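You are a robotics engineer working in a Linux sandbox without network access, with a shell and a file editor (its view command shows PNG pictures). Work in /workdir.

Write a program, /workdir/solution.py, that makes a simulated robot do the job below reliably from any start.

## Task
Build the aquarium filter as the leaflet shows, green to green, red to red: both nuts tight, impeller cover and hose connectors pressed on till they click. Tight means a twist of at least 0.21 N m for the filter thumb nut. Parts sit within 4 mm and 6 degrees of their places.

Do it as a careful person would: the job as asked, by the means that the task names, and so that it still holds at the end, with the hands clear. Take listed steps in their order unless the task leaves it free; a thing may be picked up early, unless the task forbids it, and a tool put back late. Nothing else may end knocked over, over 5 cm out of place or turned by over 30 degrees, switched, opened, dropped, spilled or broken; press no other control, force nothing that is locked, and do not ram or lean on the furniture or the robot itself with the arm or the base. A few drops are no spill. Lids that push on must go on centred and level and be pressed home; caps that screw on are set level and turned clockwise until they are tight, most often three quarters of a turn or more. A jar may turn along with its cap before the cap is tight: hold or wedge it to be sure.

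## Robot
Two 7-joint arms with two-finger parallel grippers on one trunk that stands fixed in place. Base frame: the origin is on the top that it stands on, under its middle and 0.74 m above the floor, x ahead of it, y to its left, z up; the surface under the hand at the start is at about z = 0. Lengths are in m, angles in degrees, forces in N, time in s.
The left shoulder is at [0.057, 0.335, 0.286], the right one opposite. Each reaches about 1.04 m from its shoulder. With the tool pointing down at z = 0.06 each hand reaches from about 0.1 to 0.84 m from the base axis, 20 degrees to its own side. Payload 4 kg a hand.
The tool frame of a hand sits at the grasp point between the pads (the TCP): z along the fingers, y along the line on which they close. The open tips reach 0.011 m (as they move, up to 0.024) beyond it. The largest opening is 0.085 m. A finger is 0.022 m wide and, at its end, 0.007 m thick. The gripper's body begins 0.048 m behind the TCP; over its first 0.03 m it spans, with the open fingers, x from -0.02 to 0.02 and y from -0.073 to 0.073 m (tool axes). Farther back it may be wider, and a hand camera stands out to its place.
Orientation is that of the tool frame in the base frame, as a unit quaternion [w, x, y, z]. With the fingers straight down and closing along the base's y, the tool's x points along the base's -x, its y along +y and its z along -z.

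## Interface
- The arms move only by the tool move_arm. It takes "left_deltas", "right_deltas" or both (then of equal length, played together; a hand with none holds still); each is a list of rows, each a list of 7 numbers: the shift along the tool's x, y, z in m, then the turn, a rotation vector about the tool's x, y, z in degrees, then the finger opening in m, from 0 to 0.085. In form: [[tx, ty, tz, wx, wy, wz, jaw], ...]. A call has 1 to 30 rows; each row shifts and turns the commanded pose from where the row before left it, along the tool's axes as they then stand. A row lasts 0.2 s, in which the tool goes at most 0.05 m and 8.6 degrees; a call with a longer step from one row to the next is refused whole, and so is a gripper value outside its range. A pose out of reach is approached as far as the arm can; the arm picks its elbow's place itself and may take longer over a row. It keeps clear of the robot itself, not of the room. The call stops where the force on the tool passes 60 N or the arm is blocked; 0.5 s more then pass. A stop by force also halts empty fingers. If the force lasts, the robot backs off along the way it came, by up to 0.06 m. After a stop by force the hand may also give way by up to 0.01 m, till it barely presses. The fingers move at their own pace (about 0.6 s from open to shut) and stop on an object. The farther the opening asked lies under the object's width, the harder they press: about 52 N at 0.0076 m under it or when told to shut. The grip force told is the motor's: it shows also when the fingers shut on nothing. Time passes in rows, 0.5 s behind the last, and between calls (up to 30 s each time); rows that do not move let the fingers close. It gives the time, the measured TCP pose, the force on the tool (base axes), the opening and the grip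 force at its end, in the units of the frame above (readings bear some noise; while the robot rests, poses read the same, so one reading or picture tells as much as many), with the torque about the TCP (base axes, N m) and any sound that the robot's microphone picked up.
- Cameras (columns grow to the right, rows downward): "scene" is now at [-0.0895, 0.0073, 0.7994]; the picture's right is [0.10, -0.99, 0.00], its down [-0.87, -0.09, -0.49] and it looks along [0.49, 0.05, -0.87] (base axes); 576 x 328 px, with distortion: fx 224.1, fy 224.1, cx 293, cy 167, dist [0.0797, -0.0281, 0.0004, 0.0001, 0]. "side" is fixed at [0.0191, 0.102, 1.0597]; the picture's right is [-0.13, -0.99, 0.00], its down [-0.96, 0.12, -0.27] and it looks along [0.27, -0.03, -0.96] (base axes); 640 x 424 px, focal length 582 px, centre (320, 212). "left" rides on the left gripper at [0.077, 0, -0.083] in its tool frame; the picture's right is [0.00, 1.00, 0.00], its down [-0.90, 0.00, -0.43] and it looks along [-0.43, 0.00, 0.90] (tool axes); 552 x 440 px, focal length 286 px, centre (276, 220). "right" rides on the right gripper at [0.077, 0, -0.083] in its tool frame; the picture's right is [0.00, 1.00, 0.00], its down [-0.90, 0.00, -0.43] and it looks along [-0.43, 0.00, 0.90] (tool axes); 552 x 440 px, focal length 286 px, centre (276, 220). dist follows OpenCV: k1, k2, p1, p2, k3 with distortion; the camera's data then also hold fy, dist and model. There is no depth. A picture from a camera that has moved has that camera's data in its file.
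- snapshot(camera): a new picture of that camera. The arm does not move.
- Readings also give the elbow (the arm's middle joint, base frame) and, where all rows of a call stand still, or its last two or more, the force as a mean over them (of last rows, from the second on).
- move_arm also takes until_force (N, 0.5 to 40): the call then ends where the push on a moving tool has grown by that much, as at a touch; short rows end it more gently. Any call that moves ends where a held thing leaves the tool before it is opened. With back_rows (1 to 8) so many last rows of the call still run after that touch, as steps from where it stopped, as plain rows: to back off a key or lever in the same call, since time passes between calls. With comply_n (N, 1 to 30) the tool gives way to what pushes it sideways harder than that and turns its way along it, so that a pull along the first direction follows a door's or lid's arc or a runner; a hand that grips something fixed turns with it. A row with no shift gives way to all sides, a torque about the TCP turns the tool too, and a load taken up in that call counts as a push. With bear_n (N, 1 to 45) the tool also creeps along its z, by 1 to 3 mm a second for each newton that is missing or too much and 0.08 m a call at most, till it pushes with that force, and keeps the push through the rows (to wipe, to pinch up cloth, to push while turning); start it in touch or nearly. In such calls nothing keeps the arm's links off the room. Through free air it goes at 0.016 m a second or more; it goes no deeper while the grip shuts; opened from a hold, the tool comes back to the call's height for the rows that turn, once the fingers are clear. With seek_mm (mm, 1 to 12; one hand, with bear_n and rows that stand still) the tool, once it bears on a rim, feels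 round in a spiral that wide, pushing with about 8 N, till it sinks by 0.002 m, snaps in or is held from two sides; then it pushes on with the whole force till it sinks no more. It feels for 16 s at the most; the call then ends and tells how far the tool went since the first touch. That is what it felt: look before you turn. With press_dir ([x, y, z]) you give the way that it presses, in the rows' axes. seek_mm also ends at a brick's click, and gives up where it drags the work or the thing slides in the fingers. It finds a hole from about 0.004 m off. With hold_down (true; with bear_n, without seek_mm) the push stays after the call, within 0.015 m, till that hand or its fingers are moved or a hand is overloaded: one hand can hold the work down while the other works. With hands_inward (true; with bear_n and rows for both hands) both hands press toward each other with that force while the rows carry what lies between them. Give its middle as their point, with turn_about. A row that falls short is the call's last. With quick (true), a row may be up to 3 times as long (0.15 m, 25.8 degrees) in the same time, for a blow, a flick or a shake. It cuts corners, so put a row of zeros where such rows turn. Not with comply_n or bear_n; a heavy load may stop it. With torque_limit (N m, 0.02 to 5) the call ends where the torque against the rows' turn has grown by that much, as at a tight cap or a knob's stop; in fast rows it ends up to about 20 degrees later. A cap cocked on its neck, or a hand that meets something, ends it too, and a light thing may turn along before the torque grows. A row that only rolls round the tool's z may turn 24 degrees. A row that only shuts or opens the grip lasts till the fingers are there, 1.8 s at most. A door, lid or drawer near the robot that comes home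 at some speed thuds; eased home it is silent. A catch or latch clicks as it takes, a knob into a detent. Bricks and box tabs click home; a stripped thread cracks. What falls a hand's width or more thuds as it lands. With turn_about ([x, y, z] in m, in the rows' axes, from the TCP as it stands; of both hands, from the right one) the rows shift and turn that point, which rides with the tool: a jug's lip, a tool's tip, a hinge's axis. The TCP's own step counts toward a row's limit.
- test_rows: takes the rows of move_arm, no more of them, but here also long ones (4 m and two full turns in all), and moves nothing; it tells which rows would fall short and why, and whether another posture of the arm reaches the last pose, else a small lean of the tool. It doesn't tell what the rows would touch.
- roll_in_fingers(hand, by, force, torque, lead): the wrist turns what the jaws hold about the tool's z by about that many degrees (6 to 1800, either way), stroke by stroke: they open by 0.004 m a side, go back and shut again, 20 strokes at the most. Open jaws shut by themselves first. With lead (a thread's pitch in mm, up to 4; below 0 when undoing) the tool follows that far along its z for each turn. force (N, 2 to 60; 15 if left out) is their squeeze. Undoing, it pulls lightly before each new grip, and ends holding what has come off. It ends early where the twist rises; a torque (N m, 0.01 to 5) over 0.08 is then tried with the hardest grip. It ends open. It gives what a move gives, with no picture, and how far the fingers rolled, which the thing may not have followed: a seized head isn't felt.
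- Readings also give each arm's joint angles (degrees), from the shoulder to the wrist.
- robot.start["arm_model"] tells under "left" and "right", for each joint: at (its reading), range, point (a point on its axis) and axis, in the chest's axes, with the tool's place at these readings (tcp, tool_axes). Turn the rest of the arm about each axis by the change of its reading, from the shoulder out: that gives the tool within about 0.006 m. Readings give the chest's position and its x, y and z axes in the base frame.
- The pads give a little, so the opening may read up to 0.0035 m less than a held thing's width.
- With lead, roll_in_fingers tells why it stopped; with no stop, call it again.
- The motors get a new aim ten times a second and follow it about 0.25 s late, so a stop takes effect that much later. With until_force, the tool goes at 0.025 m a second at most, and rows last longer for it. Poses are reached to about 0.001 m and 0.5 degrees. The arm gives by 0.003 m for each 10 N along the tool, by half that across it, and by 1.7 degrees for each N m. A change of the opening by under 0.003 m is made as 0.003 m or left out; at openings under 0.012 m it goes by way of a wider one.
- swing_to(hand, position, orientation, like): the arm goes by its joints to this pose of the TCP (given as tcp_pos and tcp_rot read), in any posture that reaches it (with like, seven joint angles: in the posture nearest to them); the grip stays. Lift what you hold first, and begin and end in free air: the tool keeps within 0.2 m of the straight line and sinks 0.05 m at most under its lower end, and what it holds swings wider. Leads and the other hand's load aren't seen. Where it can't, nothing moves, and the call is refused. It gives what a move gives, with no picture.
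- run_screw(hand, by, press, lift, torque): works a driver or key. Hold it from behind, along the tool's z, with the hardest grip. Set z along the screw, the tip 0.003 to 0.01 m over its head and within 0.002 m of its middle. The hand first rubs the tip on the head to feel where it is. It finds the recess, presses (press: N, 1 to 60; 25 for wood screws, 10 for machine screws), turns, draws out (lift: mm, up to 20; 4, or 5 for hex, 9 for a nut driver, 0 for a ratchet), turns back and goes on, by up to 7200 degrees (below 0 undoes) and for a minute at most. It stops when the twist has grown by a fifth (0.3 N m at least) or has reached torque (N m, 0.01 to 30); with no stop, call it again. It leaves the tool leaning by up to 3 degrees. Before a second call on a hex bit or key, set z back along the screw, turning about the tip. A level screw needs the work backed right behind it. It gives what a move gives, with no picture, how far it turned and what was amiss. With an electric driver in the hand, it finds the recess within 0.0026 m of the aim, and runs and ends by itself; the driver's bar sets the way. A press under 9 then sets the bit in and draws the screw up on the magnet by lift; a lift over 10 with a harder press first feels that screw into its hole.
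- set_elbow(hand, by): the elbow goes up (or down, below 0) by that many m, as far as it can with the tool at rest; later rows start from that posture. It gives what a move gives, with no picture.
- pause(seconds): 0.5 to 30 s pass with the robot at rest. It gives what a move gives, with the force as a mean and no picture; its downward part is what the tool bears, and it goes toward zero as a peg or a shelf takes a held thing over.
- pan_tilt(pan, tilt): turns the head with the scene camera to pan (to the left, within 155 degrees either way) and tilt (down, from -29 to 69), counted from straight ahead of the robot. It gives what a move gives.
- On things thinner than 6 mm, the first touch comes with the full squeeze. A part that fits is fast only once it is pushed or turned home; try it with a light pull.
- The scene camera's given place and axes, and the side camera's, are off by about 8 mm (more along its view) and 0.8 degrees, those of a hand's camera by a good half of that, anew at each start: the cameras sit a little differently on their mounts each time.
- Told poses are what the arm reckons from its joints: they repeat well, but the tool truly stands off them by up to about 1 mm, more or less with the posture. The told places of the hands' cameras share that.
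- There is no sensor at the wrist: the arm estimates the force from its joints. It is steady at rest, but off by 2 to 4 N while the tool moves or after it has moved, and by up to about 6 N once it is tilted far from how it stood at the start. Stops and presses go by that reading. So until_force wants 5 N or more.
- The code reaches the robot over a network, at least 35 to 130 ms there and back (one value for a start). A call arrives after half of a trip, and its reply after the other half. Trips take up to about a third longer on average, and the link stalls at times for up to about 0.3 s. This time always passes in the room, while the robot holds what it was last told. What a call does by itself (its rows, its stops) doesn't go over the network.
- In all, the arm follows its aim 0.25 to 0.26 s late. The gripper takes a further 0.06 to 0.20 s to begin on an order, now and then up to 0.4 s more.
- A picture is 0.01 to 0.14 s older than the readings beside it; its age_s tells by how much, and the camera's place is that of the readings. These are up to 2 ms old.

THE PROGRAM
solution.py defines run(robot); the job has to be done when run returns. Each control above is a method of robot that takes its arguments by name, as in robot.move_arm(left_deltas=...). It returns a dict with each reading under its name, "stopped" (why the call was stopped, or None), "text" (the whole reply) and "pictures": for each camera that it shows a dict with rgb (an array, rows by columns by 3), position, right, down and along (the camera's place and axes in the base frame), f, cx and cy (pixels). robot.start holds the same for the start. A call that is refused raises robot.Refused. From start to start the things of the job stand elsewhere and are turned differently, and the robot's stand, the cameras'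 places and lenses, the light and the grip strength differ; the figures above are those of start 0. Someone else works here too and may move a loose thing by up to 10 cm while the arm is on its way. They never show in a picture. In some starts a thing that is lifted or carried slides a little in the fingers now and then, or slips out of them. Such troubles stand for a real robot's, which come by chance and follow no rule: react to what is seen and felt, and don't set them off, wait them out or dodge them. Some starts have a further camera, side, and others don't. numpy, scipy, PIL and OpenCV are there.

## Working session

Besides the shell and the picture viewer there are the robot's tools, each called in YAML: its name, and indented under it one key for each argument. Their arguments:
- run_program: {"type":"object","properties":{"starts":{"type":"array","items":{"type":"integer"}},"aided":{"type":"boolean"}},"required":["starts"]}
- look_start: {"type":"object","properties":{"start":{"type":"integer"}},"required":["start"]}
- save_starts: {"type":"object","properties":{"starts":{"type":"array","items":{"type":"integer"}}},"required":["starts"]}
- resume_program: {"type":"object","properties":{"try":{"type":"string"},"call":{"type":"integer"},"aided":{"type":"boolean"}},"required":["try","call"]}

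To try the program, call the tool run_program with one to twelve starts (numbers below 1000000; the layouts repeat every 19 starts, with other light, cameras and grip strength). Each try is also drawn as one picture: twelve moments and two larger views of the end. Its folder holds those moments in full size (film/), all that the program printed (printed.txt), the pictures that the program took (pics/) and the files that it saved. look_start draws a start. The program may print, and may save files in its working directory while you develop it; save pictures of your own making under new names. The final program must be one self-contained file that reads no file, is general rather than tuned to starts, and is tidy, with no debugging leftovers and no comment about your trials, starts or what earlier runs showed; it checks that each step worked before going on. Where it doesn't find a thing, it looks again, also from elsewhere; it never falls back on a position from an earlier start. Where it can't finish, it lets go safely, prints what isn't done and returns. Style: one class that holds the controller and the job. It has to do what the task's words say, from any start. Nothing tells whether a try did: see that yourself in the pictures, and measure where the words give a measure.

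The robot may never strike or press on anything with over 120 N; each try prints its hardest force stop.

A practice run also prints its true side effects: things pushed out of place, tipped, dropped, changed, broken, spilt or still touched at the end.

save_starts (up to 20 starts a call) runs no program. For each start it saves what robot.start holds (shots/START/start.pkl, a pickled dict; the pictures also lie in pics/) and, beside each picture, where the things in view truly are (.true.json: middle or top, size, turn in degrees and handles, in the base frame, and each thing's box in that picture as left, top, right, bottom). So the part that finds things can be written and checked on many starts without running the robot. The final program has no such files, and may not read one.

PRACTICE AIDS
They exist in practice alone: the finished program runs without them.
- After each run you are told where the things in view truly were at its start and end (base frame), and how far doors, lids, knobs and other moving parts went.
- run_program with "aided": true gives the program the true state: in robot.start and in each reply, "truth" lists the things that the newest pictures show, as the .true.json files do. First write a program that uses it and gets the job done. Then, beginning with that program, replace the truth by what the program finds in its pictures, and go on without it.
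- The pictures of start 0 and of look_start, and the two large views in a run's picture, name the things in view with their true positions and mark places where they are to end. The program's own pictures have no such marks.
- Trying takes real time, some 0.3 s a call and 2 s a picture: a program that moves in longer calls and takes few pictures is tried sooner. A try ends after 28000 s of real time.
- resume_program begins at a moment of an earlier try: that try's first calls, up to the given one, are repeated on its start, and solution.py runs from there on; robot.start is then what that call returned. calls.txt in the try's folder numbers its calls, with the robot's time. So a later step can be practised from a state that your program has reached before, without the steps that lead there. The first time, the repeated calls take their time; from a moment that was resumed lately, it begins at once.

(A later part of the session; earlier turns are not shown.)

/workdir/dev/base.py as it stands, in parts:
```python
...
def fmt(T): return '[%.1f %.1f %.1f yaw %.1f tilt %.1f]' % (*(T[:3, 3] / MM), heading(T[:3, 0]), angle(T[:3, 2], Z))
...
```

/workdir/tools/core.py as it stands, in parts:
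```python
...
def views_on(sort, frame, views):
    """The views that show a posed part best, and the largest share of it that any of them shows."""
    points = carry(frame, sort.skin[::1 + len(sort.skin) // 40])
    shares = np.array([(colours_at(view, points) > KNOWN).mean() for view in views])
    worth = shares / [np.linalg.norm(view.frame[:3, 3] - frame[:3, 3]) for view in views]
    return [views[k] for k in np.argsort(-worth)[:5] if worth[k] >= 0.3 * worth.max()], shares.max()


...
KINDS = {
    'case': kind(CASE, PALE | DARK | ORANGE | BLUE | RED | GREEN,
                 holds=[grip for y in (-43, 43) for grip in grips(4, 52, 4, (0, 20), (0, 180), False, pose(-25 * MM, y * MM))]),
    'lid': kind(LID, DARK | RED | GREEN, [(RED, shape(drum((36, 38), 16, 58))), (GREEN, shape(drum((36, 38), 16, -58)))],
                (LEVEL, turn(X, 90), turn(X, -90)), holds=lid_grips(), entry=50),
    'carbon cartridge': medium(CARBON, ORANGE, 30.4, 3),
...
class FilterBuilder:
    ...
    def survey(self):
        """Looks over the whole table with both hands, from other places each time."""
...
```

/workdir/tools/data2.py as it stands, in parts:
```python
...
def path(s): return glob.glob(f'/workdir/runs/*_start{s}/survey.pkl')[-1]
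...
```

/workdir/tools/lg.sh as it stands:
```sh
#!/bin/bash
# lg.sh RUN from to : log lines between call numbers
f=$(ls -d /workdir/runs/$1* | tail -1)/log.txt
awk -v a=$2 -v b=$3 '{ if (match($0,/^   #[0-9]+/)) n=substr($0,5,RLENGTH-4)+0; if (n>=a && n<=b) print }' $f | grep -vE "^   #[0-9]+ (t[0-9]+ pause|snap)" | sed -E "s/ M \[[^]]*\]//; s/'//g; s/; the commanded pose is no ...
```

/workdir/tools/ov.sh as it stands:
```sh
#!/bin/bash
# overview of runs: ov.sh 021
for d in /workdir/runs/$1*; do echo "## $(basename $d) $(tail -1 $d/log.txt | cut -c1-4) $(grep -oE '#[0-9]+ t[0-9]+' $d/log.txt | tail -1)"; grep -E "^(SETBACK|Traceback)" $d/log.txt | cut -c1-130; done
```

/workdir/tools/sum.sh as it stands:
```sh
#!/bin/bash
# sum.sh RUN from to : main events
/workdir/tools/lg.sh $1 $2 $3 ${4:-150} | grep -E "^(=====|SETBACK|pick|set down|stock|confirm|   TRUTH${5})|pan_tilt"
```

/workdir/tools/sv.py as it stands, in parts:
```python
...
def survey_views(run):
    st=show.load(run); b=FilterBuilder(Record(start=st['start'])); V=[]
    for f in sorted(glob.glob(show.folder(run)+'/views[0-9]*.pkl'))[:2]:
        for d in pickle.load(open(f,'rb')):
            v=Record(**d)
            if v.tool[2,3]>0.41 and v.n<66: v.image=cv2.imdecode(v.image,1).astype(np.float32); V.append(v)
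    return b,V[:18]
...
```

```bash
cd /workdir && cat src/c_fit.py; cat tools/sv.py
```

```text
# ---------------------------------------------------------------- fitting shapes to pictures

def project(view, points):
    local = carry(inverse(view.frame), points)
    depth = np.maximum(local[..., 2:], 1e-4)
    return local[..., :2] / depth * view.focal + view.centre


def sample(image, pixels, outside=0.0):
    """Bilinear values of an image at an array of (column, row) places."""
    flat = pixels.reshape(-1, pixels.shape[-2], 2).astype(np.float32)
    values = cv2.remap(image, flat, None, cv2.INTER_LINEAR, borderValue=(outside,) * 3)
    return values.reshape(pixels.shape[:-1] + image.shape[2:])


def visible(view, points):
    """Which points lie inside the picture with nothing known in front of them."""
    pixels, eye, middle = project(view, points), view.frame[:3, 3], points.mean(0)
    shown = ((pixels > 4) & (pixels < 2 * view.centre - 4)).all(1)
    sight = np.linspace(eye, middle, 30)
    for form, frame in view.hiders:
        back = inverse(frame)
        near = carry(back, sight)
        off = np.maximum(form.corners.min(0) - near, near - form.corners.max(0)).max(1).min()
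        if shown.any() and off < np.ptp(points, axis=0).max():
            shown[shown] = ~hidden(form, carry(back, points[shown]), carry(back, eye), 0.5 * MM)
    return shown


def probe(form, frame, view, reach):
    """Looks across each visible edge of a posed shape for edges in the picture.

    Gives how far (pixels) each edge point moves across its edge for a twist of the shape in its own
    frame, and for each half pixel up to the reach the weight and exact offset of a picture edge.
    A crease between two faces in view often shows no contrast, so it has half the share of an outline.
    """
    to_camera = inverse(view.frame) @ frame
    edges = edges_from(form, inverse(to_camera)[:3, 3])
    edges = edges[visible(view, carry(frame, edges[:, 0]))]
    if not len(edges):
        return None
    pixels, local = project(view, carry(frame, edges[:, 0])), carry(to_camera, edges[:, 0])
    lens = np.concatenate([np.broadcast_to(np.eye(2), (len(local), 2, 2)), -local[:, :2, None] / local[:, 2:, None]], 2)
    lens = lens * view.focal / local[:, 2:, None] @ to_camera[:3, :3]
    along = (lens @ np.cross(edges[:, 1], edges[:, 2])[..., None])[..., 0]
    length = np.linalg.norm(along, axis=1, keepdims=True) + 1e-9
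    along /= length
    across = along[:, ::-1] * (1, -1)
    shift = np.einsum('ni,nij->nj', across, lens)
    crease = np.einsum('nij,nj->ni', edges[:, 1:] @ to_camera[:3, :3].T, local).max(1) < -0.03 * local[:, 2]
    offsets = np.arange(-reach - 1, reach + 1.1, 0.5)
    line = pixels[:, None] + offsets[:, None] * across[:, None]
    profile = sum(sample(view.image, line + step * along[:, None]) for step in (-1, 0, 1)) / 3
    slope = np.linalg.norm(profile[:, 2:] - profile[:, :-2], axis=2)
    before, here, after = slope[:, :-2], slope[:, 1:-1], slope[:, 2:]
    peak = (here > before) & (here >= after)
    exact = offsets[2:-2] + np.where(peak, 0.25 * (before - after) / np.minimum(before + after - 2 * here, -1e-6), 0)
    return Record(moves=np.c_[shift, np.cross(edges[:, 0], shift)], across=across, offset=exact, pixels=pixels,
                  weight=peak * here ** 2 / (here ** 2 + EDGE_CONTRAST ** 2),
                  share=np.minimum(1, length[:, 0] * form.step / 3) * np.where(crease, 0.5, 1))


def search(probed, moves, reach):
    """Step, in units of its own spread, that lays the most edge points on picture edges."""
    rng = np.random.default_rng(0)
    pick = rng.permutation(len(moves))[:500]
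    moves, share, weight = np.float32(moves[pick]), probed.share[pick], np.float32(probed.weight[pick])

    def rate(steps, blur):
        bell = np.exp(-0.5 * (np.arange(-8, 9) / 2 / blur) ** 2, dtype=np.float32)
        padded = np.pad(weight, ((0, 0), (8, 8)))
        field = np.max([value * padded[:, k:k + weight.shape[1]] for k, value in enumerate(bell)], 0)
        field[:, [0, -1]] = field.mean()
        bins = np.clip(2 * (np.float32(steps) @ moves.T + reach) + 0.5, 0, field.shape[1] - 1).astype(np.int32)
        return field[np.arange(len(moves)), bins] @ share / share.sum() - 0.004 * (steps ** 2).sum(-1)

    steps, seeds = 1.2 * rng.normal(size=(2500, moves.shape[1])), []
    steps = steps[np.argsort(-rate(steps, 1.8))]
    while len(seeds) < 12 and len(steps):
        seeds.append(steps[0])
        steps = steps[np.linalg.norm((steps - steps[0]) * np.std(moves, 0), axis=1) > 1.5]
    best = np.array(seeds)
    for blur, size in ((1.4, 0.35), (1.0, 0.17), (0.7, 0.08)):
        trials = best[:, None] + size * rng.normal(size=(len(best), 80, moves.shape[1]))
        trials[:, 0] = best
        scores = rate(trials, blur)
        best = trials[np.arange(len(best)), scores.argmax(1)]
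    return best[scores.max(1).argmax()]


def settle(moves, probed, so_far, widths):
    """Least squares step to the nearest picture edges, and how well each edge point then agrees."""
    step, so_far = np.zeros(moves.shape[1]), np.pad(so_far, (0, moves.shape[1] - len(so_far)))
    for width in widths:
        near = probed.weight * np.exp(-0.5 * ((probed.offset - (moves @ step)[:, None]) / width) ** 2)
        total = near.sum(1)
        weight = probed.share * total / (total + 0.15)
        aim = (near * probed.offset).sum(1) / (total + 1e-9)
        step = np.linalg.solve((moves.T * weight) @ moves + np.eye(len(step)), moves.T @ (weight * aim) - so_far)
    return step, near.max(1)


def merge(probes):
    return Record(**{key: np.concatenate([getattr(one, key) for one in probes])
                     for key in ('moves', 'offset', 'weight', 'share')})


def fit(form, frame, views, freedom, reach=12):
    """Moves a shape onto its edges in the views, which may each be a little off the others.

    The rows of freedom are the twists, in the shape's frame, that it may make, each as large as it is unsure.
    Gives the pose, the share of the edges that agree, and how many edge points were in view.
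    """
    so_far = np.zeros(len(freedom))
    for widths in (None, (1.5, 1.2, 1.0), (1.0, 0.8, 0.7, 0.7)):
        placed = frame @ nudge(so_far @ freedom)
        probes = list(filter(None, (probe(form, placed, view, 4 if widths else reach) for view in views)))
        if not probes:
            return Record(frame=frame, score=0.0, count=0)
        probed = merge(probes)
        moves = probed.moves @ freedom.T
        if widths:
            slack = VIEW_SLACK * (len(probes) > 1) * block_diag(*[one.across for one in probes])
            step, agree = settle(np.c_[moves, slack], probed, so_far, widths)
        else:
            step = search(probed, moves, reach)
        so_far = so_far + step[:len(so_far)]
    return Record(frame=frame @ nudge(so_far @ freedom), score=agree @ probed.share / probed.share.sum(), count=probed.share.sum())


def loose(frame, shift, spin, lift=0.0, tip=0.0):
    """Freedom of a thing on a level top: shift and lift in m, spin and tip in degrees."""
    sizes = np.array([shift, shift, lift, *np.radians([tip, tip, spin])])
    return (np.kron(np.eye(2), frame[:3, :3]) * sizes[:, None])[sizes > 0]
# survey of a run, offline
from lib import *
import show
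_src=open('/workdir/dev/base.py').read(); exec(_src[_src.index('def fmt('):_src.index('class Spy')])
def survey_views(run):
    st=show.load(run); b=FilterBuilder(Record(start=st['start'])); V=[]
    for f in sorted(glob.glob(show.folder(run)+'/views[0-9]*.pkl'))[:2]:
        for d in pickle.load(open(f,'rb')):
            v=Record(**d)
            if v.tool[2,3]>0.41 and v.n<66: v.image=cv2.imdecode(v.image,1).astype(np.float32); V.append(v)
    return b,V[:18]
PAL={0:(0,0,0),KNOWN:(90,0,90),WOOD:(90,150,200),DARK:(60,60,60),PALE:(230,230,230),BLUE:(255,80,0),GREEN:(0,200,0),TEAL:(170,170,0),RED:(0,0,255),ORANGE:(0,120,255),YELLOW:(0,255,255)}
def paint(c):
    o=np.zeros(c.shape+(3,),np.uint8)
    for k,x in PAL.items(): o[c==k]=x
    return o
```

```bash
cd /workdir && cat > /tmp/t1.py <<'E'
import sys; sys.path.insert(0,'/workdir/tools')
from sv import *
b,V=survey_views('022_start96'); b.tour=lambda hand,goals:[v for v in V if v.hand==hand]
_m=core.match
def m(sort,frame,views,*a):
    f=_m(sort,frame,views,*a)
    if sort is KINDS['grid'] or sort is KINDS['stand']: print('grid' if sort is KINDS['grid'] else 'stand',fmt(frame),'->',fmt(f.frame),'%.2f fill %.2f n %d'%(f.score,f.fill,f.count),f.there, 'share %.2f'%views_on(sort,f.frame,views)[1])
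    return f
core.match=m
b.survey()
T=[t for v in V for t in v.truth or [] if 'grid' in t['name'] or 'stand' in t['name']]
print({(t['name'],tuple(t['centre']),t['yaw'],t['tilt']) for t in T})
E
OMP_NUM_THREADS=1 python3 /tmp/t1.py; python3 tools/show.py 022_start96 3 1 34 37 40 43 46 52
```

```text
stand [272.0 312.0 0.0 yaw -84.0 tilt 0.0] -> [274.1 312.1 0.0 yaw -81.6 tilt 0.0] 0.58 fill 0.86 n 723 True share 1.00
stand [272.0 312.0 0.0 yaw 96.0 tilt 0.0] -> [272.7 311.5 0.0 yaw 98.7 tilt 0.0] 0.67 fill 0.76 n 739 True share 1.00
stand [280.0 252.0 0.0 yaw 96.0 tilt 0.0] -> [280.9 251.5 0.0 yaw 98.0 tilt 0.0] 0.43 fill 0.72 n 597 True share 0.95
stand [280.0 252.0 0.0 yaw -84.0 tilt 0.0] -> [280.6 249.4 0.0 yaw -88.2 tilt 0.0] 0.38 fill 0.28 n 618 False share 0.93
stand [288.0 644.0 0.0 yaw -150.0 tilt 0.0] -> [290.4 640.3 0.0 yaw -149.6 tilt 0.0] 0.26 fill 0.44 n 654 False share 1.00
stand [288.0 644.0 0.0 yaw 30.0 tilt 0.0] -> [288.9 641.5 0.0 yaw 27.6 tilt 0.0] 0.26 fill 0.44 n 648 False share 1.00
stand [596.0 656.0 0.0 yaw 0.0 tilt 0.0] -> [604.5 658.6 0.0 yaw 0.1 tilt 0.0] 0.41 fill 0.50 n 515 False share 1.00
stand [596.0 656.0 0.0 yaw 180.0 tilt 0.0] -> [604.0 658.4 0.0 yaw 179.9 tilt 0.0] 0.46 fill 0.50 n 492 True share 1.00
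stand [796.0 -360.0 0.0 yaw 0.0 tilt 0.0] -> [801.3 -375.4 0.0 yaw 0.8 tilt 0.0] 0.37 fill 0.50 n 353 False share 1.00
stand [796.0 -360.0 0.0 yaw 180.0 tilt 0.0] -> [801.5 -375.3 0.0 yaw -179.2 tilt 0.0] 0.42 fill 0.50 n 328 False share 1.00
stand [576.0 168.0 0.0 yaw -90.0 tilt 0.0] -> [577.1 166.7 0.0 yaw -88.5 tilt 0.0] 0.36 fill 0.48 n 692 False share 1.00
stand [576.0 168.0 0.0 yaw 90.0 tilt 0.0] -> [576.2 169.1 0.0 yaw 87.9 tilt 0.0] 0.33 fill 0.48 n 685 False share 1.00
grid [273.4 306.6 5.0 yaw 98.7 tilt 0.0] -> [275.3 313.9 5.0 yaw 98.8 tilt 2.3] 0.74 fill 0.99 n 269 True share 0.45
grid [280.3 262.1 5.0 yaw 98.7 tilt 0.0] -> [270.6 265.3 5.0 yaw 100.3 tilt 1.9] 0.26 fill 0.07 n 211 False share 0.42
grid [273.4 306.6 5.0 yaw 98.7 tilt 0.0] -> [274.2 314.0 5.0 yaw 98.5 tilt 2.2] 0.89 fill 0.75 n 95 True share 0.00
grid [280.3 262.1 5.0 yaw 98.7 tilt 0.0] -> [270.5 264.1 5.0 yaw 98.4 tilt 1.2] 0.24 fill 0.11 n 210 False share 0.40
grid [284.0 459.0 2.0 yaw 90.0 tilt 90.0] -> [283.0 457.8 2.0 yaw 137.7 tilt 89.5] 0.37 fill 0.91 n 448 False share 1.00
grid [265.0 621.5 2.0 yaw 30.0 tilt 90.0] -> [270.3 621.1 2.0 yaw 93.8 tilt 89.8] 0.34 fill 0.94 n 415 False share 1.00
grid [245.7 620.6 2.0 yaw 20.0 tilt 90.0] -> [241.8 617.9 2.0 yaw 34.6 tilt 89.2] 0.32 fill 0.94 n 419 False share 1.00
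grid [576.0 611.0 2.0 yaw 90.0 tilt 90.0] -> [579.1 610.0 2.0 yaw 141.6 tilt 88.2] 0.49 fill 0.99 n 339 True share 1.00
grid [568.0 139.0 2.0 yaw 90.0 tilt 90.0] -> [572.3 132.8 2.0 yaw -8.3 tilt 90.2] 0.37 fill 0.95 n 419 False share 1.00
grid [588.0 -197.0 2.0 yaw 90.0 tilt 90.0] -> [591.6 -194.6 2.0 yaw -166.7 tilt 90.2] 0.40 fill 0.93 n 448 False share 1.00
{('filter grid', (0.27, 0.317, 0.05), -81.0, 2), ('filter grid', (0.263, 0.361, 0.05), -81.0, 2), ('drip stand', (0.271, 0.312, 0.013), -81.0, 0)}
```

View /workdir/view/a.png

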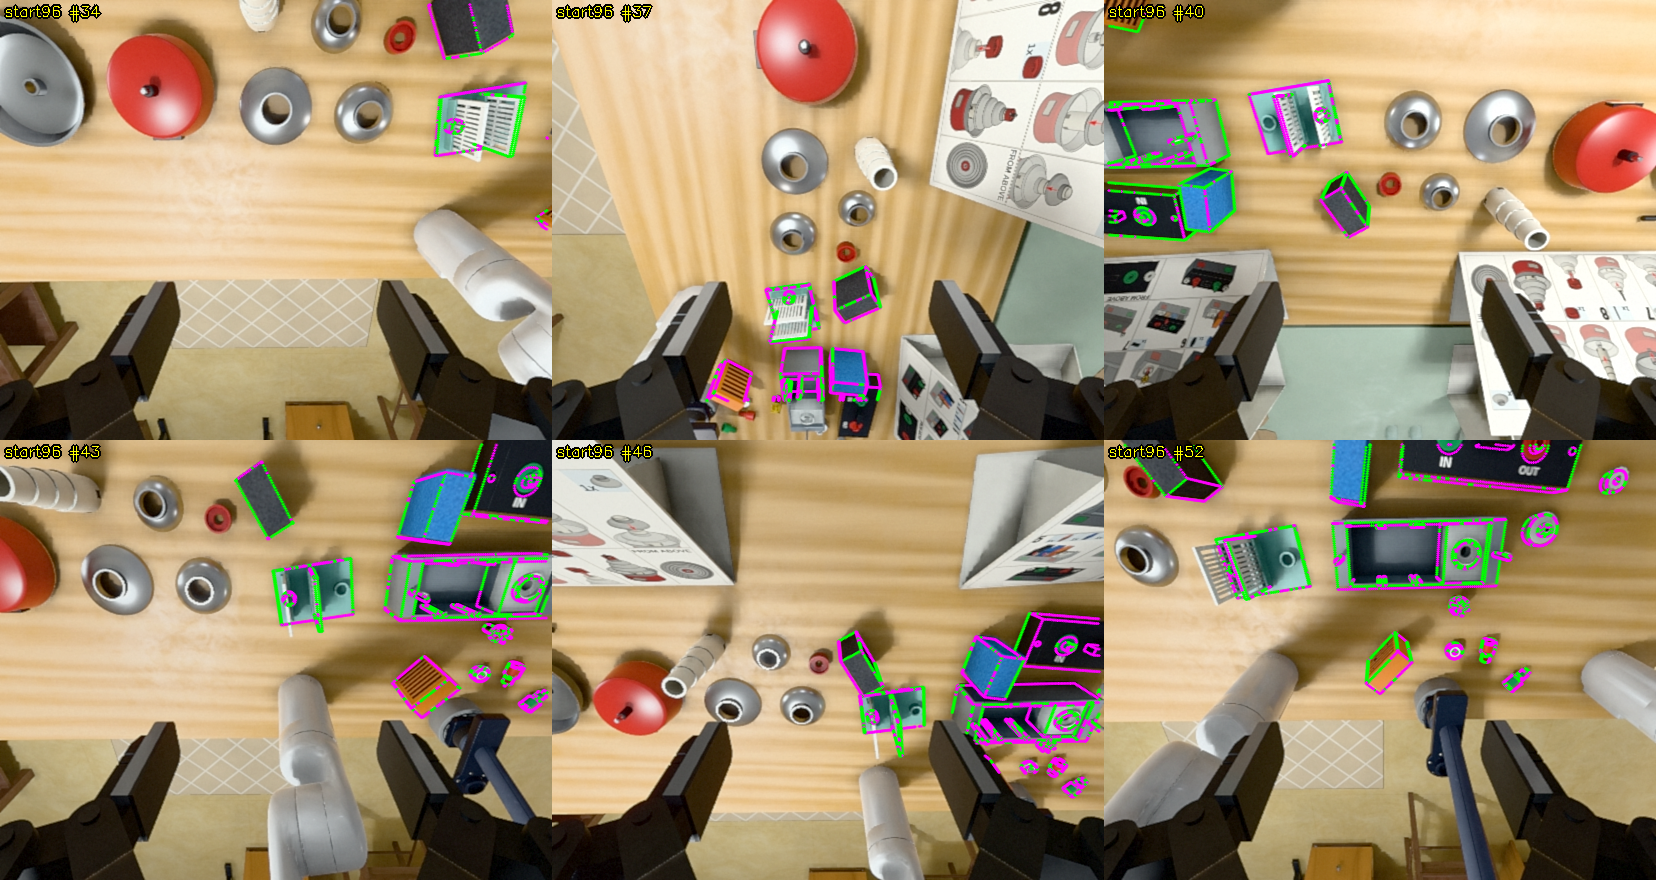

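```bash
cd /workdir; cat tools/slips.py | head -30; python3 tools/slips.py 2>&1 | tail -70
```

```text
import glob,re,sys
tot=0;n=0
for f in sorted(glob.glob('/workdir/runs/0[1-9]*/log.txt')):
    if int(f.split('/')[3][:3])<int(sys.argv[1]): continue
    L=open(f).read().split('\n'); part=None; t0=None; picks=0; out=[]
    for i,l in enumerate(L):
        m=re.match(r'pick (\w+(?: \w+)?) (left|right)',l)
        if m: part=m.group(1); picks+=1; t0=None; calls=0
        m=re.match(r'   #(\d+) t(\d+) (\w+) .*-> \[([^]]*)\].* gap ([\d.]+) (\d+)N',l)
        if m and part:
            if t0 is None and int(m.group(6))>2: t0=int(m.group(2)); p0=m.group(4)
            elif t0 is not None and 'left the tool' in l:
                tr=next((x.strip() for x in L[i:i+30] if 'TRUTH' in x),'')
                out.append('   %s #%s dt %d %s from %s at %s | %s'%(part,m.group(1),int(m.group(2))-t0,m.group(3),p0,m.group(4),tr[:90])); part=None
    tot+=picks;n+=len(out); print(f.split('/')[3],'picks',picks); print('\n'.join(out)) if out else 0
print(tot,n)
Traceback (most recent call last):
  File "/workdir/tools/slips.py", line 4, in <module>
    if int(f.split('/')[3][:3])<int(sys.argv[1]): continue
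                                    ~~~~~~~~^^^
IndexError: list index out of range
```

```bash
cd /workdir && tools/sum.sh 022_start100 150 230 220 "|load|track"; python3 tools/show.py 022_start100 3 1 -184 -187 -190 -193 -173 -196
```

```text
load grid score 0.93 fill 0.90 n 109 tries 1 change (0.04 0.01 -0.03 | 0.02 -0.03 -0.01) ERR 0.2 -0.0 0.4 tilt 0/0
track case score 0.75 fill 0.99 n 456 (0.05 0.02 -0.22 | -0.01 0.02 -0.01) [192.2 -29.0 -0.2 yaw -82.3 tilt 0.1] ERR 0.2 0.9 -0.2 tilt 0/0 
   TRUTH #156 filter grid now [0.192, -0.031, 0.051] -82.0 0 was [0.206, 0.191, 0.05]
track case score 0.75 fill 0.99 n 670 (-0.07 0.22 0.18 | -0.00 0.01 0.03) [192.4 -28.9 0.2 yaw -82.2 tilt 0.1] ERR 0.4 0.9 0.2 tilt 0/0 
confirm grid  off [ 0.3 -0.1  0.1] leeway 0.007 tilt 0.4 ERR 0.6 0.3 0.1 tilt 0/0
===== grid #160
pick grid right lean 0 fits cost 1.2 cpu 43
track grid score 0.90 fill 0.87 n 81 (1.39 0.92 0.47 | -0.09 2.84 -0.05) [218.4 233.5 5.5 yaw -106.2 tilt 2.1] ERR -0.0 -0.1 0.5 tilt 2/2 
track grid score 0.90 fill 0.83 n 92 (-0.17 0.02 0.19 | 0.11 0.18 0.25) [218.5 233.6 5.2 yaw -106.0 tilt 2.2] ERR -0.1 -0.0 0.2 tilt 2/2 
load grid score 0.95 fill 0.76 n 108 tries 1 change (0.23 -0.04 -0.77 | 0.10 -0.26 0.16) ERR -0.1 -0.1 0.7 tilt 2/2
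SETBACK #176 stopped in row 10 (right hand): the held thing left the tool
   TRUTH #178 filter grid now [0.269, 0.079, 0.04] -100.0 90 was [0.192, -0.031, 0.051]
stock 1s grid [145.6 592.9 2.0 yaw 93.9 tilt 90.0];
SETBACK #191 no hand can take the grid
stock 1s
SETBACK #206 no hand can take the grid
stock 1s
SETBACK #221 no hand can take the grid
```

View /workdir/view/a.png

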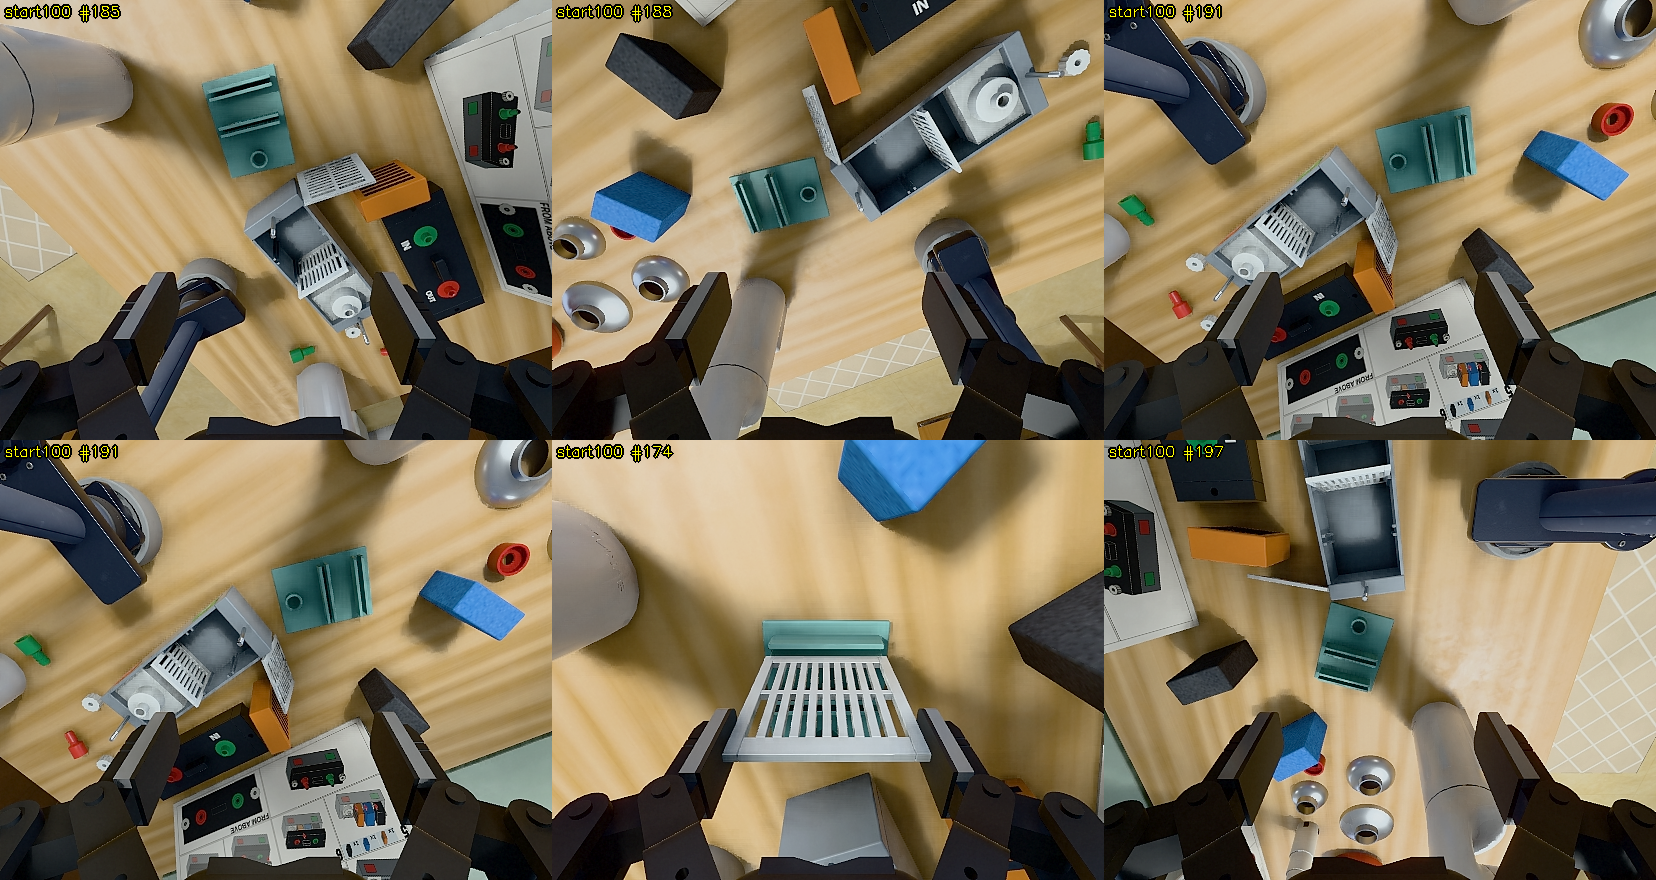

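```bash
cd /workdir && python3 tools/slips.py 12 2>&1 | grep -v "picks [0-9]*$" | cut -c1-200 | tail -50; python3 tools/slips.py 12 | grep -c picks
```

```text
   nut #462 dt 4 move_arm from 226.5, -217.2, 138.0 at 227.2, -217.5, 205.5 | TRUTH #464 filter thumb nut now [0.222, -0.249, 0.115] 39.0 0 was [0.224, -0.218, 0.115]
   nut #390 dt 5 move_arm from 315.1, 59.5, 137.8 at 315.2, 59.2, 200.6 | TRUTH #392 filter thumb nut now [0.342, 0.07, 0.114] 107.0 0 was [0.315, 0.061, 0.114]
   black foam #313 dt 2 move_arm from 406.0, -4.9, 82.2 at 406.4, -5.6, 112.6 | TRUTH #329 black filter foam now [0.287, -0.171, 0.051] -91.0 0 was [0.406, -0.006, 0.045]
   lid #350 dt 5 move_arm from 429.0, -355.6, 61.0 at 429.1, -356.0, 91.0 | 
   nut #483 dt 6 swing_to from 281.6, -142.4, 136.9 at 284.7, -138.0, 206.5 | TRUTH #485 filter thumb nut now [0.272, -0.099, 0.119] 149.0 1 was [0.281, -0.14, 0.114]
   carbon cartridge #242 dt 2 move_arm from 396.8, 19.7, 82.0 at 397.2, 19.5, 112.7 | 
   nut #401 dt 4 move_arm from 351.8, 45.0, 137.1 at 352.8, 45.4, 202.6 | TRUTH #403 filter thumb nut now [0.379, 0.041, 0.114] 92.0 0 was [0.352, 0.043, 0.114]
   nut #489 dt 6 swing_to from 295.5, -149.1, 137.5 at 296.3, -148.9, 204.4 | TRUTH #490 green hose connector now [0.611, -1.561, -0.716] -61.0 0 was [0.328, -1.153, -0
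   impeller #70 dt 2 move_arm from 285.6, 233.7, 59.5 at 285.5, 233.3, 89.3 | 
   nut #365 dt 6 swing_to from 319.0, 9.5, 137.3 at 319.9, 8.5, 207.5 | TRUTH #367 filter thumb nut now [0.344, -0.007, 0.114] -16.0 0 was [0.319, 0.012, 0.114]
   nut #438 dt 4 move_arm from 153.6, 104.7, 138.7 at 153.1, 104.7, 203.0 | TRUTH #440 filter thumb nut now [0.121, 0.117, 0.114] 22.0 0 was [0.152, 0.102, 0.115]
   blue foam #277 dt 1 move_arm from 493.1, -123.1, 90.2 at 493.3, -122.5, 119.2 | TRUTH #279 blue filter foam now [0.509, -0.12, 0.045] 103.0 0 was [0.505, -0.119, 0.045]
   blue foam #351 dt 2 move_arm from 341.4, -261.2, 86.7 at 341.2, -261.9, 116.5 | 
   impeller #273 dt 138 swing_to from 105.4, 141.7, 30.1 at 234.1, 79.9, 423.6 | TRUTH #275 filter impeller now [-0.026, 0.282, 0.012] 70.0 76 was [0.099, 0.129, 0.012]
   impeller #313 dt 20 swing_to from -27.4, 264.7, 30.8 at 97.3, 189.1, 413.4 | TRUTH #315 filter impeller now [0.199, 0.089, 0.012] 1.0 76 was [-0.026, 0.282, 0.012]
   black foam #273 dt 9 swing_to from 464.3, 391.8, 86.0 at 410.5, 174.0, 240.7 | TRUTH #275 black filter foam now [0.353, 0.211, 0.02] -72.0 90 was [0.464, 0.392, 0.045]
   red connector #485 dt 8 move_arm from 406.2, -289.3, 26.7 at 405.7, -289.1, 239.6 | TRUTH #487 red hose connector now [0.719, -1.095, -0.729] 42.0 101 was [0.405, -0.292, 0.0
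   nut #377 dt 9 swing_to from 159.6, -200.3, 27.4 at 273.0, -129.8, 201.3 | TRUTH #379 filter thumb nut now [0.264, -0.135, 0.009] -134.0 0 was [0.159, -0.201, 0.009]
   red connector #485 dt 14 swing_to from 302.2, -199.0, 26.1 at 316.6, -178.5, 258.3 | TRUTH #487 red hose connector now [0.208, -0.112, 0.011] 141.0 101 was [0.304, -0.198, 0.0
   red connector #555 dt 14 swing_to from 218.5, -172.6, 27.5 at 218.1, -172.5, 319.5 | TRUTH #557 red hose connector now [0.253, -0.322, 0.011] 155.0 101 was [0.216, -0.171, 0.0
   lid #305 dt 3 move_arm from 440.3, -37.4, 60.0 at 440.7, -37.8, 193.0 | TRUTH #307 filter lid now [0.445, -0.035, 0.028] 103.0 0 was [0.44, -0.038, 0.028]
   lid #336 dt 5 move_arm from 444.5, -34.2, 60.8 at 444.8, -34.7, 91.4 | TRUTH #360 filter lid now [0.44, -0.033, 0.028] 101.0 0 was [0.445, -0.035, 0.028]
   nut #804 dt 7 swing_to from 220.6, -200.6, 26.1 at 321.1, -44.2, 211.3 | TRUTH #806 filter thumb nut now [0.255, -0.138, 0.009] 169.0 0 was [0.219, -0.2, 0.009]
   impeller #86 dt 2 move_arm from 402.4, 121.4, 59.8 at 401.9, 121.0, 90.1 | 
   impeller #73 dt 4 move_arm from 453.8, 66.4, 59.8 at 451.8, 65.0, 140.0 | TRUTH #75 filter impeller now [0.463, 0.037, 0.012] -5.0 76 was [0.454, 0.067, 0.022]
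   lid #341 dt 1 move_arm from 370.9, -140.2, 60.7 at 369.4, -140.8, 90.4 | 
   lid #347 dt 5 move_arm from 377.2, -266.4, 62.4 at 329.8, -229.1, 177.8 | TRUTH #349 filter lid now [0.364, -0.247, 0.028] -80.0 0 was [0.382, -0.266, 0.028]
   nut #464 dt 5 move_arm from 209.2, -328.8, 27.3 at 219.9, -242.6, 169.7 | TRUTH #466 filter thumb nut now [0.2, -0.297, 0.013] 126.0 90 was [0.177, -0.24, 0.114]
   green connector #464 dt 16 move_arm from 311.8, -348.9, 26.6 at 339.8, -335.7, 132.4 | TRUTH #466 green hose connector now [0.344, -0.436, 0.011] 18.0 101 was [0.313, -0.35, 0.0
   impeller #92 dt 4 move_arm from 401.9, 121.2, 59.6 at 396.9, 112.5, 170.0 | TRUTH #94 filter impeller now [0.454, 0.029, 0.012] -115.0 76 was [0.402, 0.121, 0.022]
   red connector #799 dt 5 move_arm from 294.4, -421.6, 25.0 at 298.0, -428.4, 77.9 | TRUTH #801 red hose connector now [0.262, -0.366, 0.011] 86.0 101 was [0.292, -0.422, 0.01
   cover #288 dt 4 move_arm from 280.0, -499.7, 46.1 at 281.3, -464.1, 100.9 | TRUTH #290 impeller cover now [0.279, -0.478, 0.017] -140.0 0 was [0.28, -0.5, 0.017]
   nut #555 dt 6 move_arm from 346.8, -660.5, 28.1 at 300.5, -434.5, 153.0 | TRUTH #557 filter thumb nut now [0.301, -0.447, 0.009] 79.0 0 was [0.346, -0.661, 0.009]
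   carbon cartridge #337 dt 7 move_arm from 369.9, -295.5, 83.3 at 281.7, -529.3, 159.2 | TRUTH #339 carbon cartridge now [0.304, -0.503, 0.045] -5.0 0 was [0.37, -0.295, 0.045]
   nut #498 dt 2 move_arm from 306.3, -601.0, 27.7 at 306.6, -600.9, 58.3 | TRUTH #500 filter thumb nut now [0.279, -0.555, 0.009] 18.0 180 was [0.247, -0.677, 0.009]
   green connector #777 dt 8 move_arm from 219.2, -405.5, 26.0 at 272.7, -340.9, 54.9 | TRUTH #779 green hose connector now [0.257, -0.335, 0.011] 87.0 101 was [0.218, -0.407, 0.
   grid #176 dt 5 move_arm from 217.9, 230.6, 87.7 at 199.1, 111.2, 222.3 | TRUTH #178 filter grid now [0.269, 0.079, 0.04] -100.0 90 was [0.192, -0.031, 0.051]
   green connector #519 dt 5 move_arm from 332.5, -261.3, 27.6 at 351.2, -266.0, 46.5 | TRUTH #521 green hose connector now [0.339, -0.263, 0.012] 74.0 91 was [0.319, -0.266, 0.0
   blue foam #306 dt 2 move_arm from 370.5, 189.4, 86.8 at 369.0, 189.8, 113.5 | 
   cover #174 dt 4 move_arm from 164.9, -423.3, 25.0 at 128.6, -591.0, 66.9 | TRUTH #176 impeller cover now [0.108, -0.615, 0.017] -84.0 138 was [0.16, -0.414, 0.017]
   carbon cartridge #364 dt 1 move_arm from 383.0, -129.5, 83.1 at 382.9, -129.9, 114.0 | 
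   impeller #73 dt 3 move_arm from 207.3, -14.1, 59.8 at 212.6, -13.2, 150.5 | TRUTH #75 filter impeller now [0.17, 0.02, 0.012] 133.0 76 was [0.207, -0.013, 0.022]
   impeller #103 dt 4 move_arm from 167.0, 22.8, 30.3 at 171.9, -21.4, 141.4 | TRUTH #105 filter impeller now [0.18, -0.038, 0.012] 124.0 76 was [0.17, 0.02, 0.012]
657 43
55
```

```bash
cd /workdir && tools/ov.sh 022 | cut -c1-700; tools/ov.sh 021 | cut -c1-700; cat src/a_geometry.py | sed -n 1,209p
```

```text
## 022_start100 END  #309 t726
SETBACK #176 stopped in row 10 (right hand): the held thing left the tool; the commanded pose is now the measured one
SETBACK #191 no hand can take the grid
SETBACK #206 no hand can take the grid
SETBACK #221 no hand can take the grid
SETBACK #237 no hand can take the grid
SETBACK #263 no hand can take the grid
SETBACK #278 no hand can take the grid
SETBACK #293 no hand can take the grid
SETBACK #308 no hand can take the grid
## 022_start101 END  #620 t1557
SETBACK #230 the carbon cartridge sticks
SETBACK #519 stopped in row 8 (right hand): the held thing left the tool; the commanded pose is now the measured one
## 022_start102 END  #616 t1476
SETBACK #224 the carbon cartridge sticks
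## 022_start104 END  #1031 t2404
SETBACK #150 the cover does not click
SETBACK #175 the cover does not click
SETBACK #306 stopped in row 3 (left hand): the held thing left the tool; the commanded pose is now the measured one
SETBACK #698 the red connector catches on the rim
SETBACK #743 the red connector catches on the rim
SETBACK #799 the red connector does not click
SETBACK #830 the red connector does not click
SETBACK #924 the green connector catches on the rim
SETBACK #971 the green connector catches on the rim
## 022_start118 END  #826 t2215
SETBACK #76 the hand fell short
SETBACK #82 the hand fell short
SETBACK #89 the hand fell short
SETBACK #247 the fingers met something over the impeller
SETBACK #278 the hand fell short
SETBACK #284 the hand fell short
SETBACK #291 the hand fell short
SETBACK #298 the hand fell short
## 022_start125 END  #610 t1458
## 022_start127 END  #688 t1671
SETBACK #174 stopped in row 9 (right hand): the held thing left the tool; the commanded pose is now the measured one
SETBACK #364 stopped in row 3 (left hand): the held thing left the tool; the commanded pose is now the measured one
## 022_start96 END  #975 t1200
SETBACK #73 stopped in row 5 (left hand): the held thing left the tool; the commanded pose is now the measured one
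SETBACK #103 stopped in row 9 (left hand): the held thing left the tool; the commanded pose is now the measured one
SETBACK #243 the grid is not where it was
SETBACK #274 the grid is not where it was
SETBACK #510 the grid is not to be found
SETBACK #544 the right hand cannot look round
SETBACK #654 the right hand cannot look round
SETBACK #779 no hand can take the grid
SETBACK #887 no hand can take the grid
SETBACK #914 no hand can take the grid
SETBACK #974 no hand can take the grid
## 021_start103 END  #952 t2222
SETBACK #92 stopped in row 5 (left hand): the held thing left the tool; the commanded pose is now the measured one
SETBACK #321 the impeller is not where it was
SETBACK #420 the right hand finds no way
SETBACK #722 the hand fell short
SETBACK #799 stopped in row 10 (right hand): the held thing left the tool; the commanded pose is now the measured one
## 021_start106 END  #468 t853
SETBACK #70 the fingers missed the impeller
SETBACK #95 the fingers missed the impeller
SETBACK #120 the fingers missed the impeller
SETBACK #145 the fingers missed the impeller
SETBACK #301 the fingers missed the impeller
SETBACK #326 the fingers missed the impeller
SETBACK #351 the fingers missed the impeller
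SETBACK #435 the fingers missed the impeller
SETBACK #464 the fingers missed the impeller
## 021_start108 END  #820 t1858
SETBACK #65 the hand fell short
SETBACK #134 the left hand finds no way
SETBACK #288 stopped in row 7 (right hand): the held thing left the tool; the commanded pose is now the measured one
SETBACK #555 stopped in row 15 (right hand): the held thing left the tool; the commanded pose is now the measured one
SETBACK #713 the hand fell short
## 021_start95 END  #515 t1257
## 021_start97 END  #897 t2145
SETBACK #66 the impeller is not where it was
SETBACK #337 stopped in row 16 (right hand): the held thing left the tool; the commanded pose is now the measured one
SETBACK #498 stopped in row 3 (right hand): the held thing left the tool; the commanded pose is now the measured one
SETBACK #777 stopped in row 24 (left hand): the held thing left the tool; the commanded pose is now the measured one
SETBACK #805 no hand can take the green connector
## 021_start99 END  #802 t2007
SETBACK #223 the impeller cannot be taken so that it goes in
import functools
import itertools
import math
from types import SimpleNamespace as Record

import cv2
import numpy as np
from scipy import ndimage
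from scipy.linalg import block_diag
from scipy.spatial.distance import cdist
from scipy.spatial.transform import Rotation

MM = 0.001
X, Y, Z = np.eye(3)


# ---------------------------------------------------------------- poses

def turn(axis, degrees):
    """Pose that turns about an axis through the origin."""
    return pose(rotation=cv2.Rodrigues(np.asarray(axis, float) * math.radians(degrees))[0])


def pose(x=0.0, y=0.0, z=0.0, rotation=None):
    result = np.eye(4)
    result[:3, 3] = x, y, z
    if rotation is not None:
        result[:3, :3] = rotation
    return result


def inverse(frame):
    return pose(*(-frame[:3, 3] @ frame[:3, :3]), frame[:3, :3].T)


def carry(frame, points):
    return np.asarray(points) @ frame[:3, :3].T + frame[:3, 3]


def nudge(twist):
    """Pose for a small shift (m) and rotation vector (rad)."""
    return pose(*twist[:3], cv2.Rodrigues(np.array(twist[3:], float))[0])


def twist_of(frame):
    return np.r_[frame[:3, 3], Rotation.from_matrix(frame[:3, :3]).as_rotvec()]


def adjoint(frame):
    """Matrix that rewrites a twist given in the frame into the axes that the frame is given in."""
    result = np.kron(np.eye(2), frame[:3, :3])
    result[:3, 3:] = np.cross(frame[:3, 3], frame[:3, :3].T).T
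    return result


def gap_between(first, second):
    """Distance (m) and angle (degrees) between two poses."""
    twist = twist_of(inverse(first) @ second)
    return np.linalg.norm(twist[:3]), math.degrees(np.linalg.norm(twist[3:]))


def rows_between(start, goal, count, jaw):
    """Rows that lead the tool straight from one pose to another."""
    twist = twist_of(inverse(start) @ goal)
    return [[*(twist[:3] @ nudge(twist * k / count)[:3, :3] / count).tolist(), *np.degrees(twist[3:] / count).tolist(), jaw]
            for k in range(count)]


def heading(vector):
    return math.degrees(math.atan2(vector[1], vector[0]))


def angle(first, second):
    return math.degrees(math.atan2(np.linalg.norm(np.cross(first, second)), np.dot(first, second)))


# ---------------------------------------------------------------- shapes (sizes in mm)

def span(size):
    return np.array((-size, size) if np.isscalar(size) else size, float) * MM


def block(x, y, z, frame=np.eye(4), drawn=True):
    """Box; each extent is a range or a half size. Only drawn solids lend their edges to a fit."""
    ends = np.array([span(x), span(y), span(z)])
    return Record(frame=frame @ pose(*ends.mean(1)), half=np.diff(ends)[:, 0] / 2, radii=None, drawn=drawn)


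def drum(z, radius, x=0, y=0, drawn=True):
    """Upright cylinder, or cone if two radii are given."""
    radii, ends = np.broadcast_to(np.array(radius, float) * MM, 2), span(z)
    half = np.array([radii.mean(), radii.mean(), (ends[1] - ends[0]) / 2])
    return Record(frame=pose(x * MM, y * MM, ends.mean()), half=half, radii=radii, drawn=drawn)


def ring(z, radius, x=0, y=0):
    """Circle on a level face: the rim of a hole or of a painted disc."""
    return drum((z, z), radius, x, y)


def corners(solid):
    return carry(solid.frame, solid.half * list(itertools.product((-1, 1), repeat=3)))


def outline(solid, step):
    """Points on a solid's edges, each with the normals of the two faces that meet there."""
    rows = []
    if solid.radii is None:
        for along, first, second in ((0, 1, 2), (1, 2, 0), (2, 0, 1)):
            count = max(1, round(2 * solid.half[along] / step))
            places = np.outer((np.arange(count) + 0.5) * 2 / count - 1, np.eye(3)[along])
            for a, b in itertools.product((-1, 1), repeat=2):
                one, other = a * np.eye(3)[first], b * np.eye(3)[second]
                rows += [((place + one + other) * solid.half, one, other) for place in places]
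    else:
        for side, radius in list(zip((-1, 1), solid.radii))[0 if solid.half[2] else 1:]:
            for phi in np.linspace(0, 2 * np.pi, max(12, round(2 * np.pi * radius / step)), endpoint=False):
                out = np.array([math.cos(phi), math.sin(phi), 0])
                rows.append((out * radius + side * solid.half[2] * Z, out, side * Z))
    rows = np.array(rows) @ solid.frame[:3, :3].T
    rows[:, 0] += solid.frame[:3, 3]
    return rows


def shape(*solids, step=2.0):
    """Union of solids with the sampled edges that show on it."""
    bodies = [solid for solid in solids if solid.half[2] > 0]
    made = Record(solids=solids, step=step * MM,
                  frames=np.array([inverse(solid.frame) for solid in bodies]),
                  halves=np.array([solid.half for solid in bodies]),
                  round=np.array([solid.radii is not None for solid in bodies]))
    edges = [np.zeros((0, 3, 3))]
    for solid in solids:
        if solid.drawn:
            rows = outline(solid, made.step)
            if solid.half[2]:
                filled = sum(distance(made, rows[:, 0] + 0.3 * MM * (a * rows[:, 1] + b * rows[:, 2])) < 0
                             for a, b in ((1, 1), (1, -1), (-1, 1)))
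                rows = rows[filled % 2 == 0]
            edges.append(rows)
    made.edges = np.concatenate(edges)
    made.corners = np.concatenate([corners(solid) for solid in bodies])
    return made


def lines(*ends, step=1.5):
    """Shape that consists of bare edges, each given by its two ends."""
    made, edges = shape(block(0.1, 0.1, 0.1), step=step), []
    for start, end in np.array(ends) * MM:
        length = np.linalg.norm(end - start)
        frame = Rotation.align_vectors([(end - start) / length], [Z])[0].as_matrix()
        edges += [(point, frame[:, 0], frame[:, 1]) for point in np.linspace(start, end, round(length / made.step))]
    made.edges = np.array(edges)
    return made


def skin(form, step=6 * MM):
    """Points all over a shape's surface."""
    low, high = form.corners.min(0), form.corners.max(0)
    axes = [np.linspace(a, b, 2 + int((b - a) / step)) for a, b in zip(low, high)]
    points = np.stack(np.meshgrid(*axes), -1).reshape(-1, 3)
    return np.r_[points[np.abs(distance(form, points) + step / 2) < step * 0.51], form.edges[:, 0]]


def in_solids(form, points):
    """Points in the frame of each solid of a shape."""
    return points @ form.frames[:, :3, :3].transpose(0, 2, 1) + form.frames[:, None, :3, 3]


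def distance(form, points):
    """Signed distance of points from a shape."""
    local = np.abs(in_solids(form, points))
    local[form.round, :, 0] = np.hypot(local[form.round, :, 0], local[form.round, :, 1])
    local[form.round, :, 1] = -1
    beyond = local - form.halves[:, None]
    return (np.linalg.norm(np.maximum(beyond, 0), axis=2) + np.minimum(beyond.max(2), 0)).min(0)


def hidden(form, points, eye, swell):
    """Which points the shape, swollen by so much, hides from the eye."""
    start = in_solids(form, points)
    way = in_solids(form, eye[None]) - start + 1e-12
    half = np.maximum(form.halves + swell, 1e-6)[:, None]
    one, other = (-half - start) / way, (half - start) / way
    enter, leave = np.minimum(one, other), np.maximum(one, other)
    flat, drift = start[form.round, :, :2], way[form.round, :, :2]
    a, b = (drift ** 2).sum(2), (flat * drift).sum(2)
    root = np.sqrt(np.maximum(b ** 2 - a * ((flat ** 2).sum(2) - half[form.round, :, 0] ** 2), 0))
    enter[form.round, :, 0], leave[form.round, :, 0] = (-b - root) / a, (-b + root) / a
    return (np.maximum(enter.max(2), 0) < np.minimum(leave.min(2), 1)).any(0)


def edges_from(form, eye):
    """Edge points and their face normals that show from the eye, the sides of round solids included."""
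    edges = [form.edges]
    for solid in form.solids:
        if solid.drawn and solid.radii is not None and solid.half[2] > form.step / 2:
            local = eye - solid.frame[:3, 3]
            spread = math.acos(min(1.0, solid.half[0] / (math.hypot(*local[:2]) + 1e-9)))
            count = max(1, round(2 * solid.half[2] / form.step))
            share = (np.arange(count)[:, None] + 0.5) / count
            for phi in math.atan2(local[1], local[0]) + np.array([-spread, spread]):
                out = np.array([math.cos(phi), math.sin(phi), 0])
                low, high = (out * solid.radii[:, None] + np.outer((-1, 1), Z) * solid.half[2])
                points = solid.frame[:3, 3] + low + share * (high - low)
                normals = np.broadcast_to([out, np.cross(Z, out)], (count, 2, 3))
                edges.append(np.concatenate([points[:, None], normals], 1))
    edges = np.concatenate(edges)
    return edges[~hidden(form, edges[:, 0], eye, -0.25 * MM)]
```

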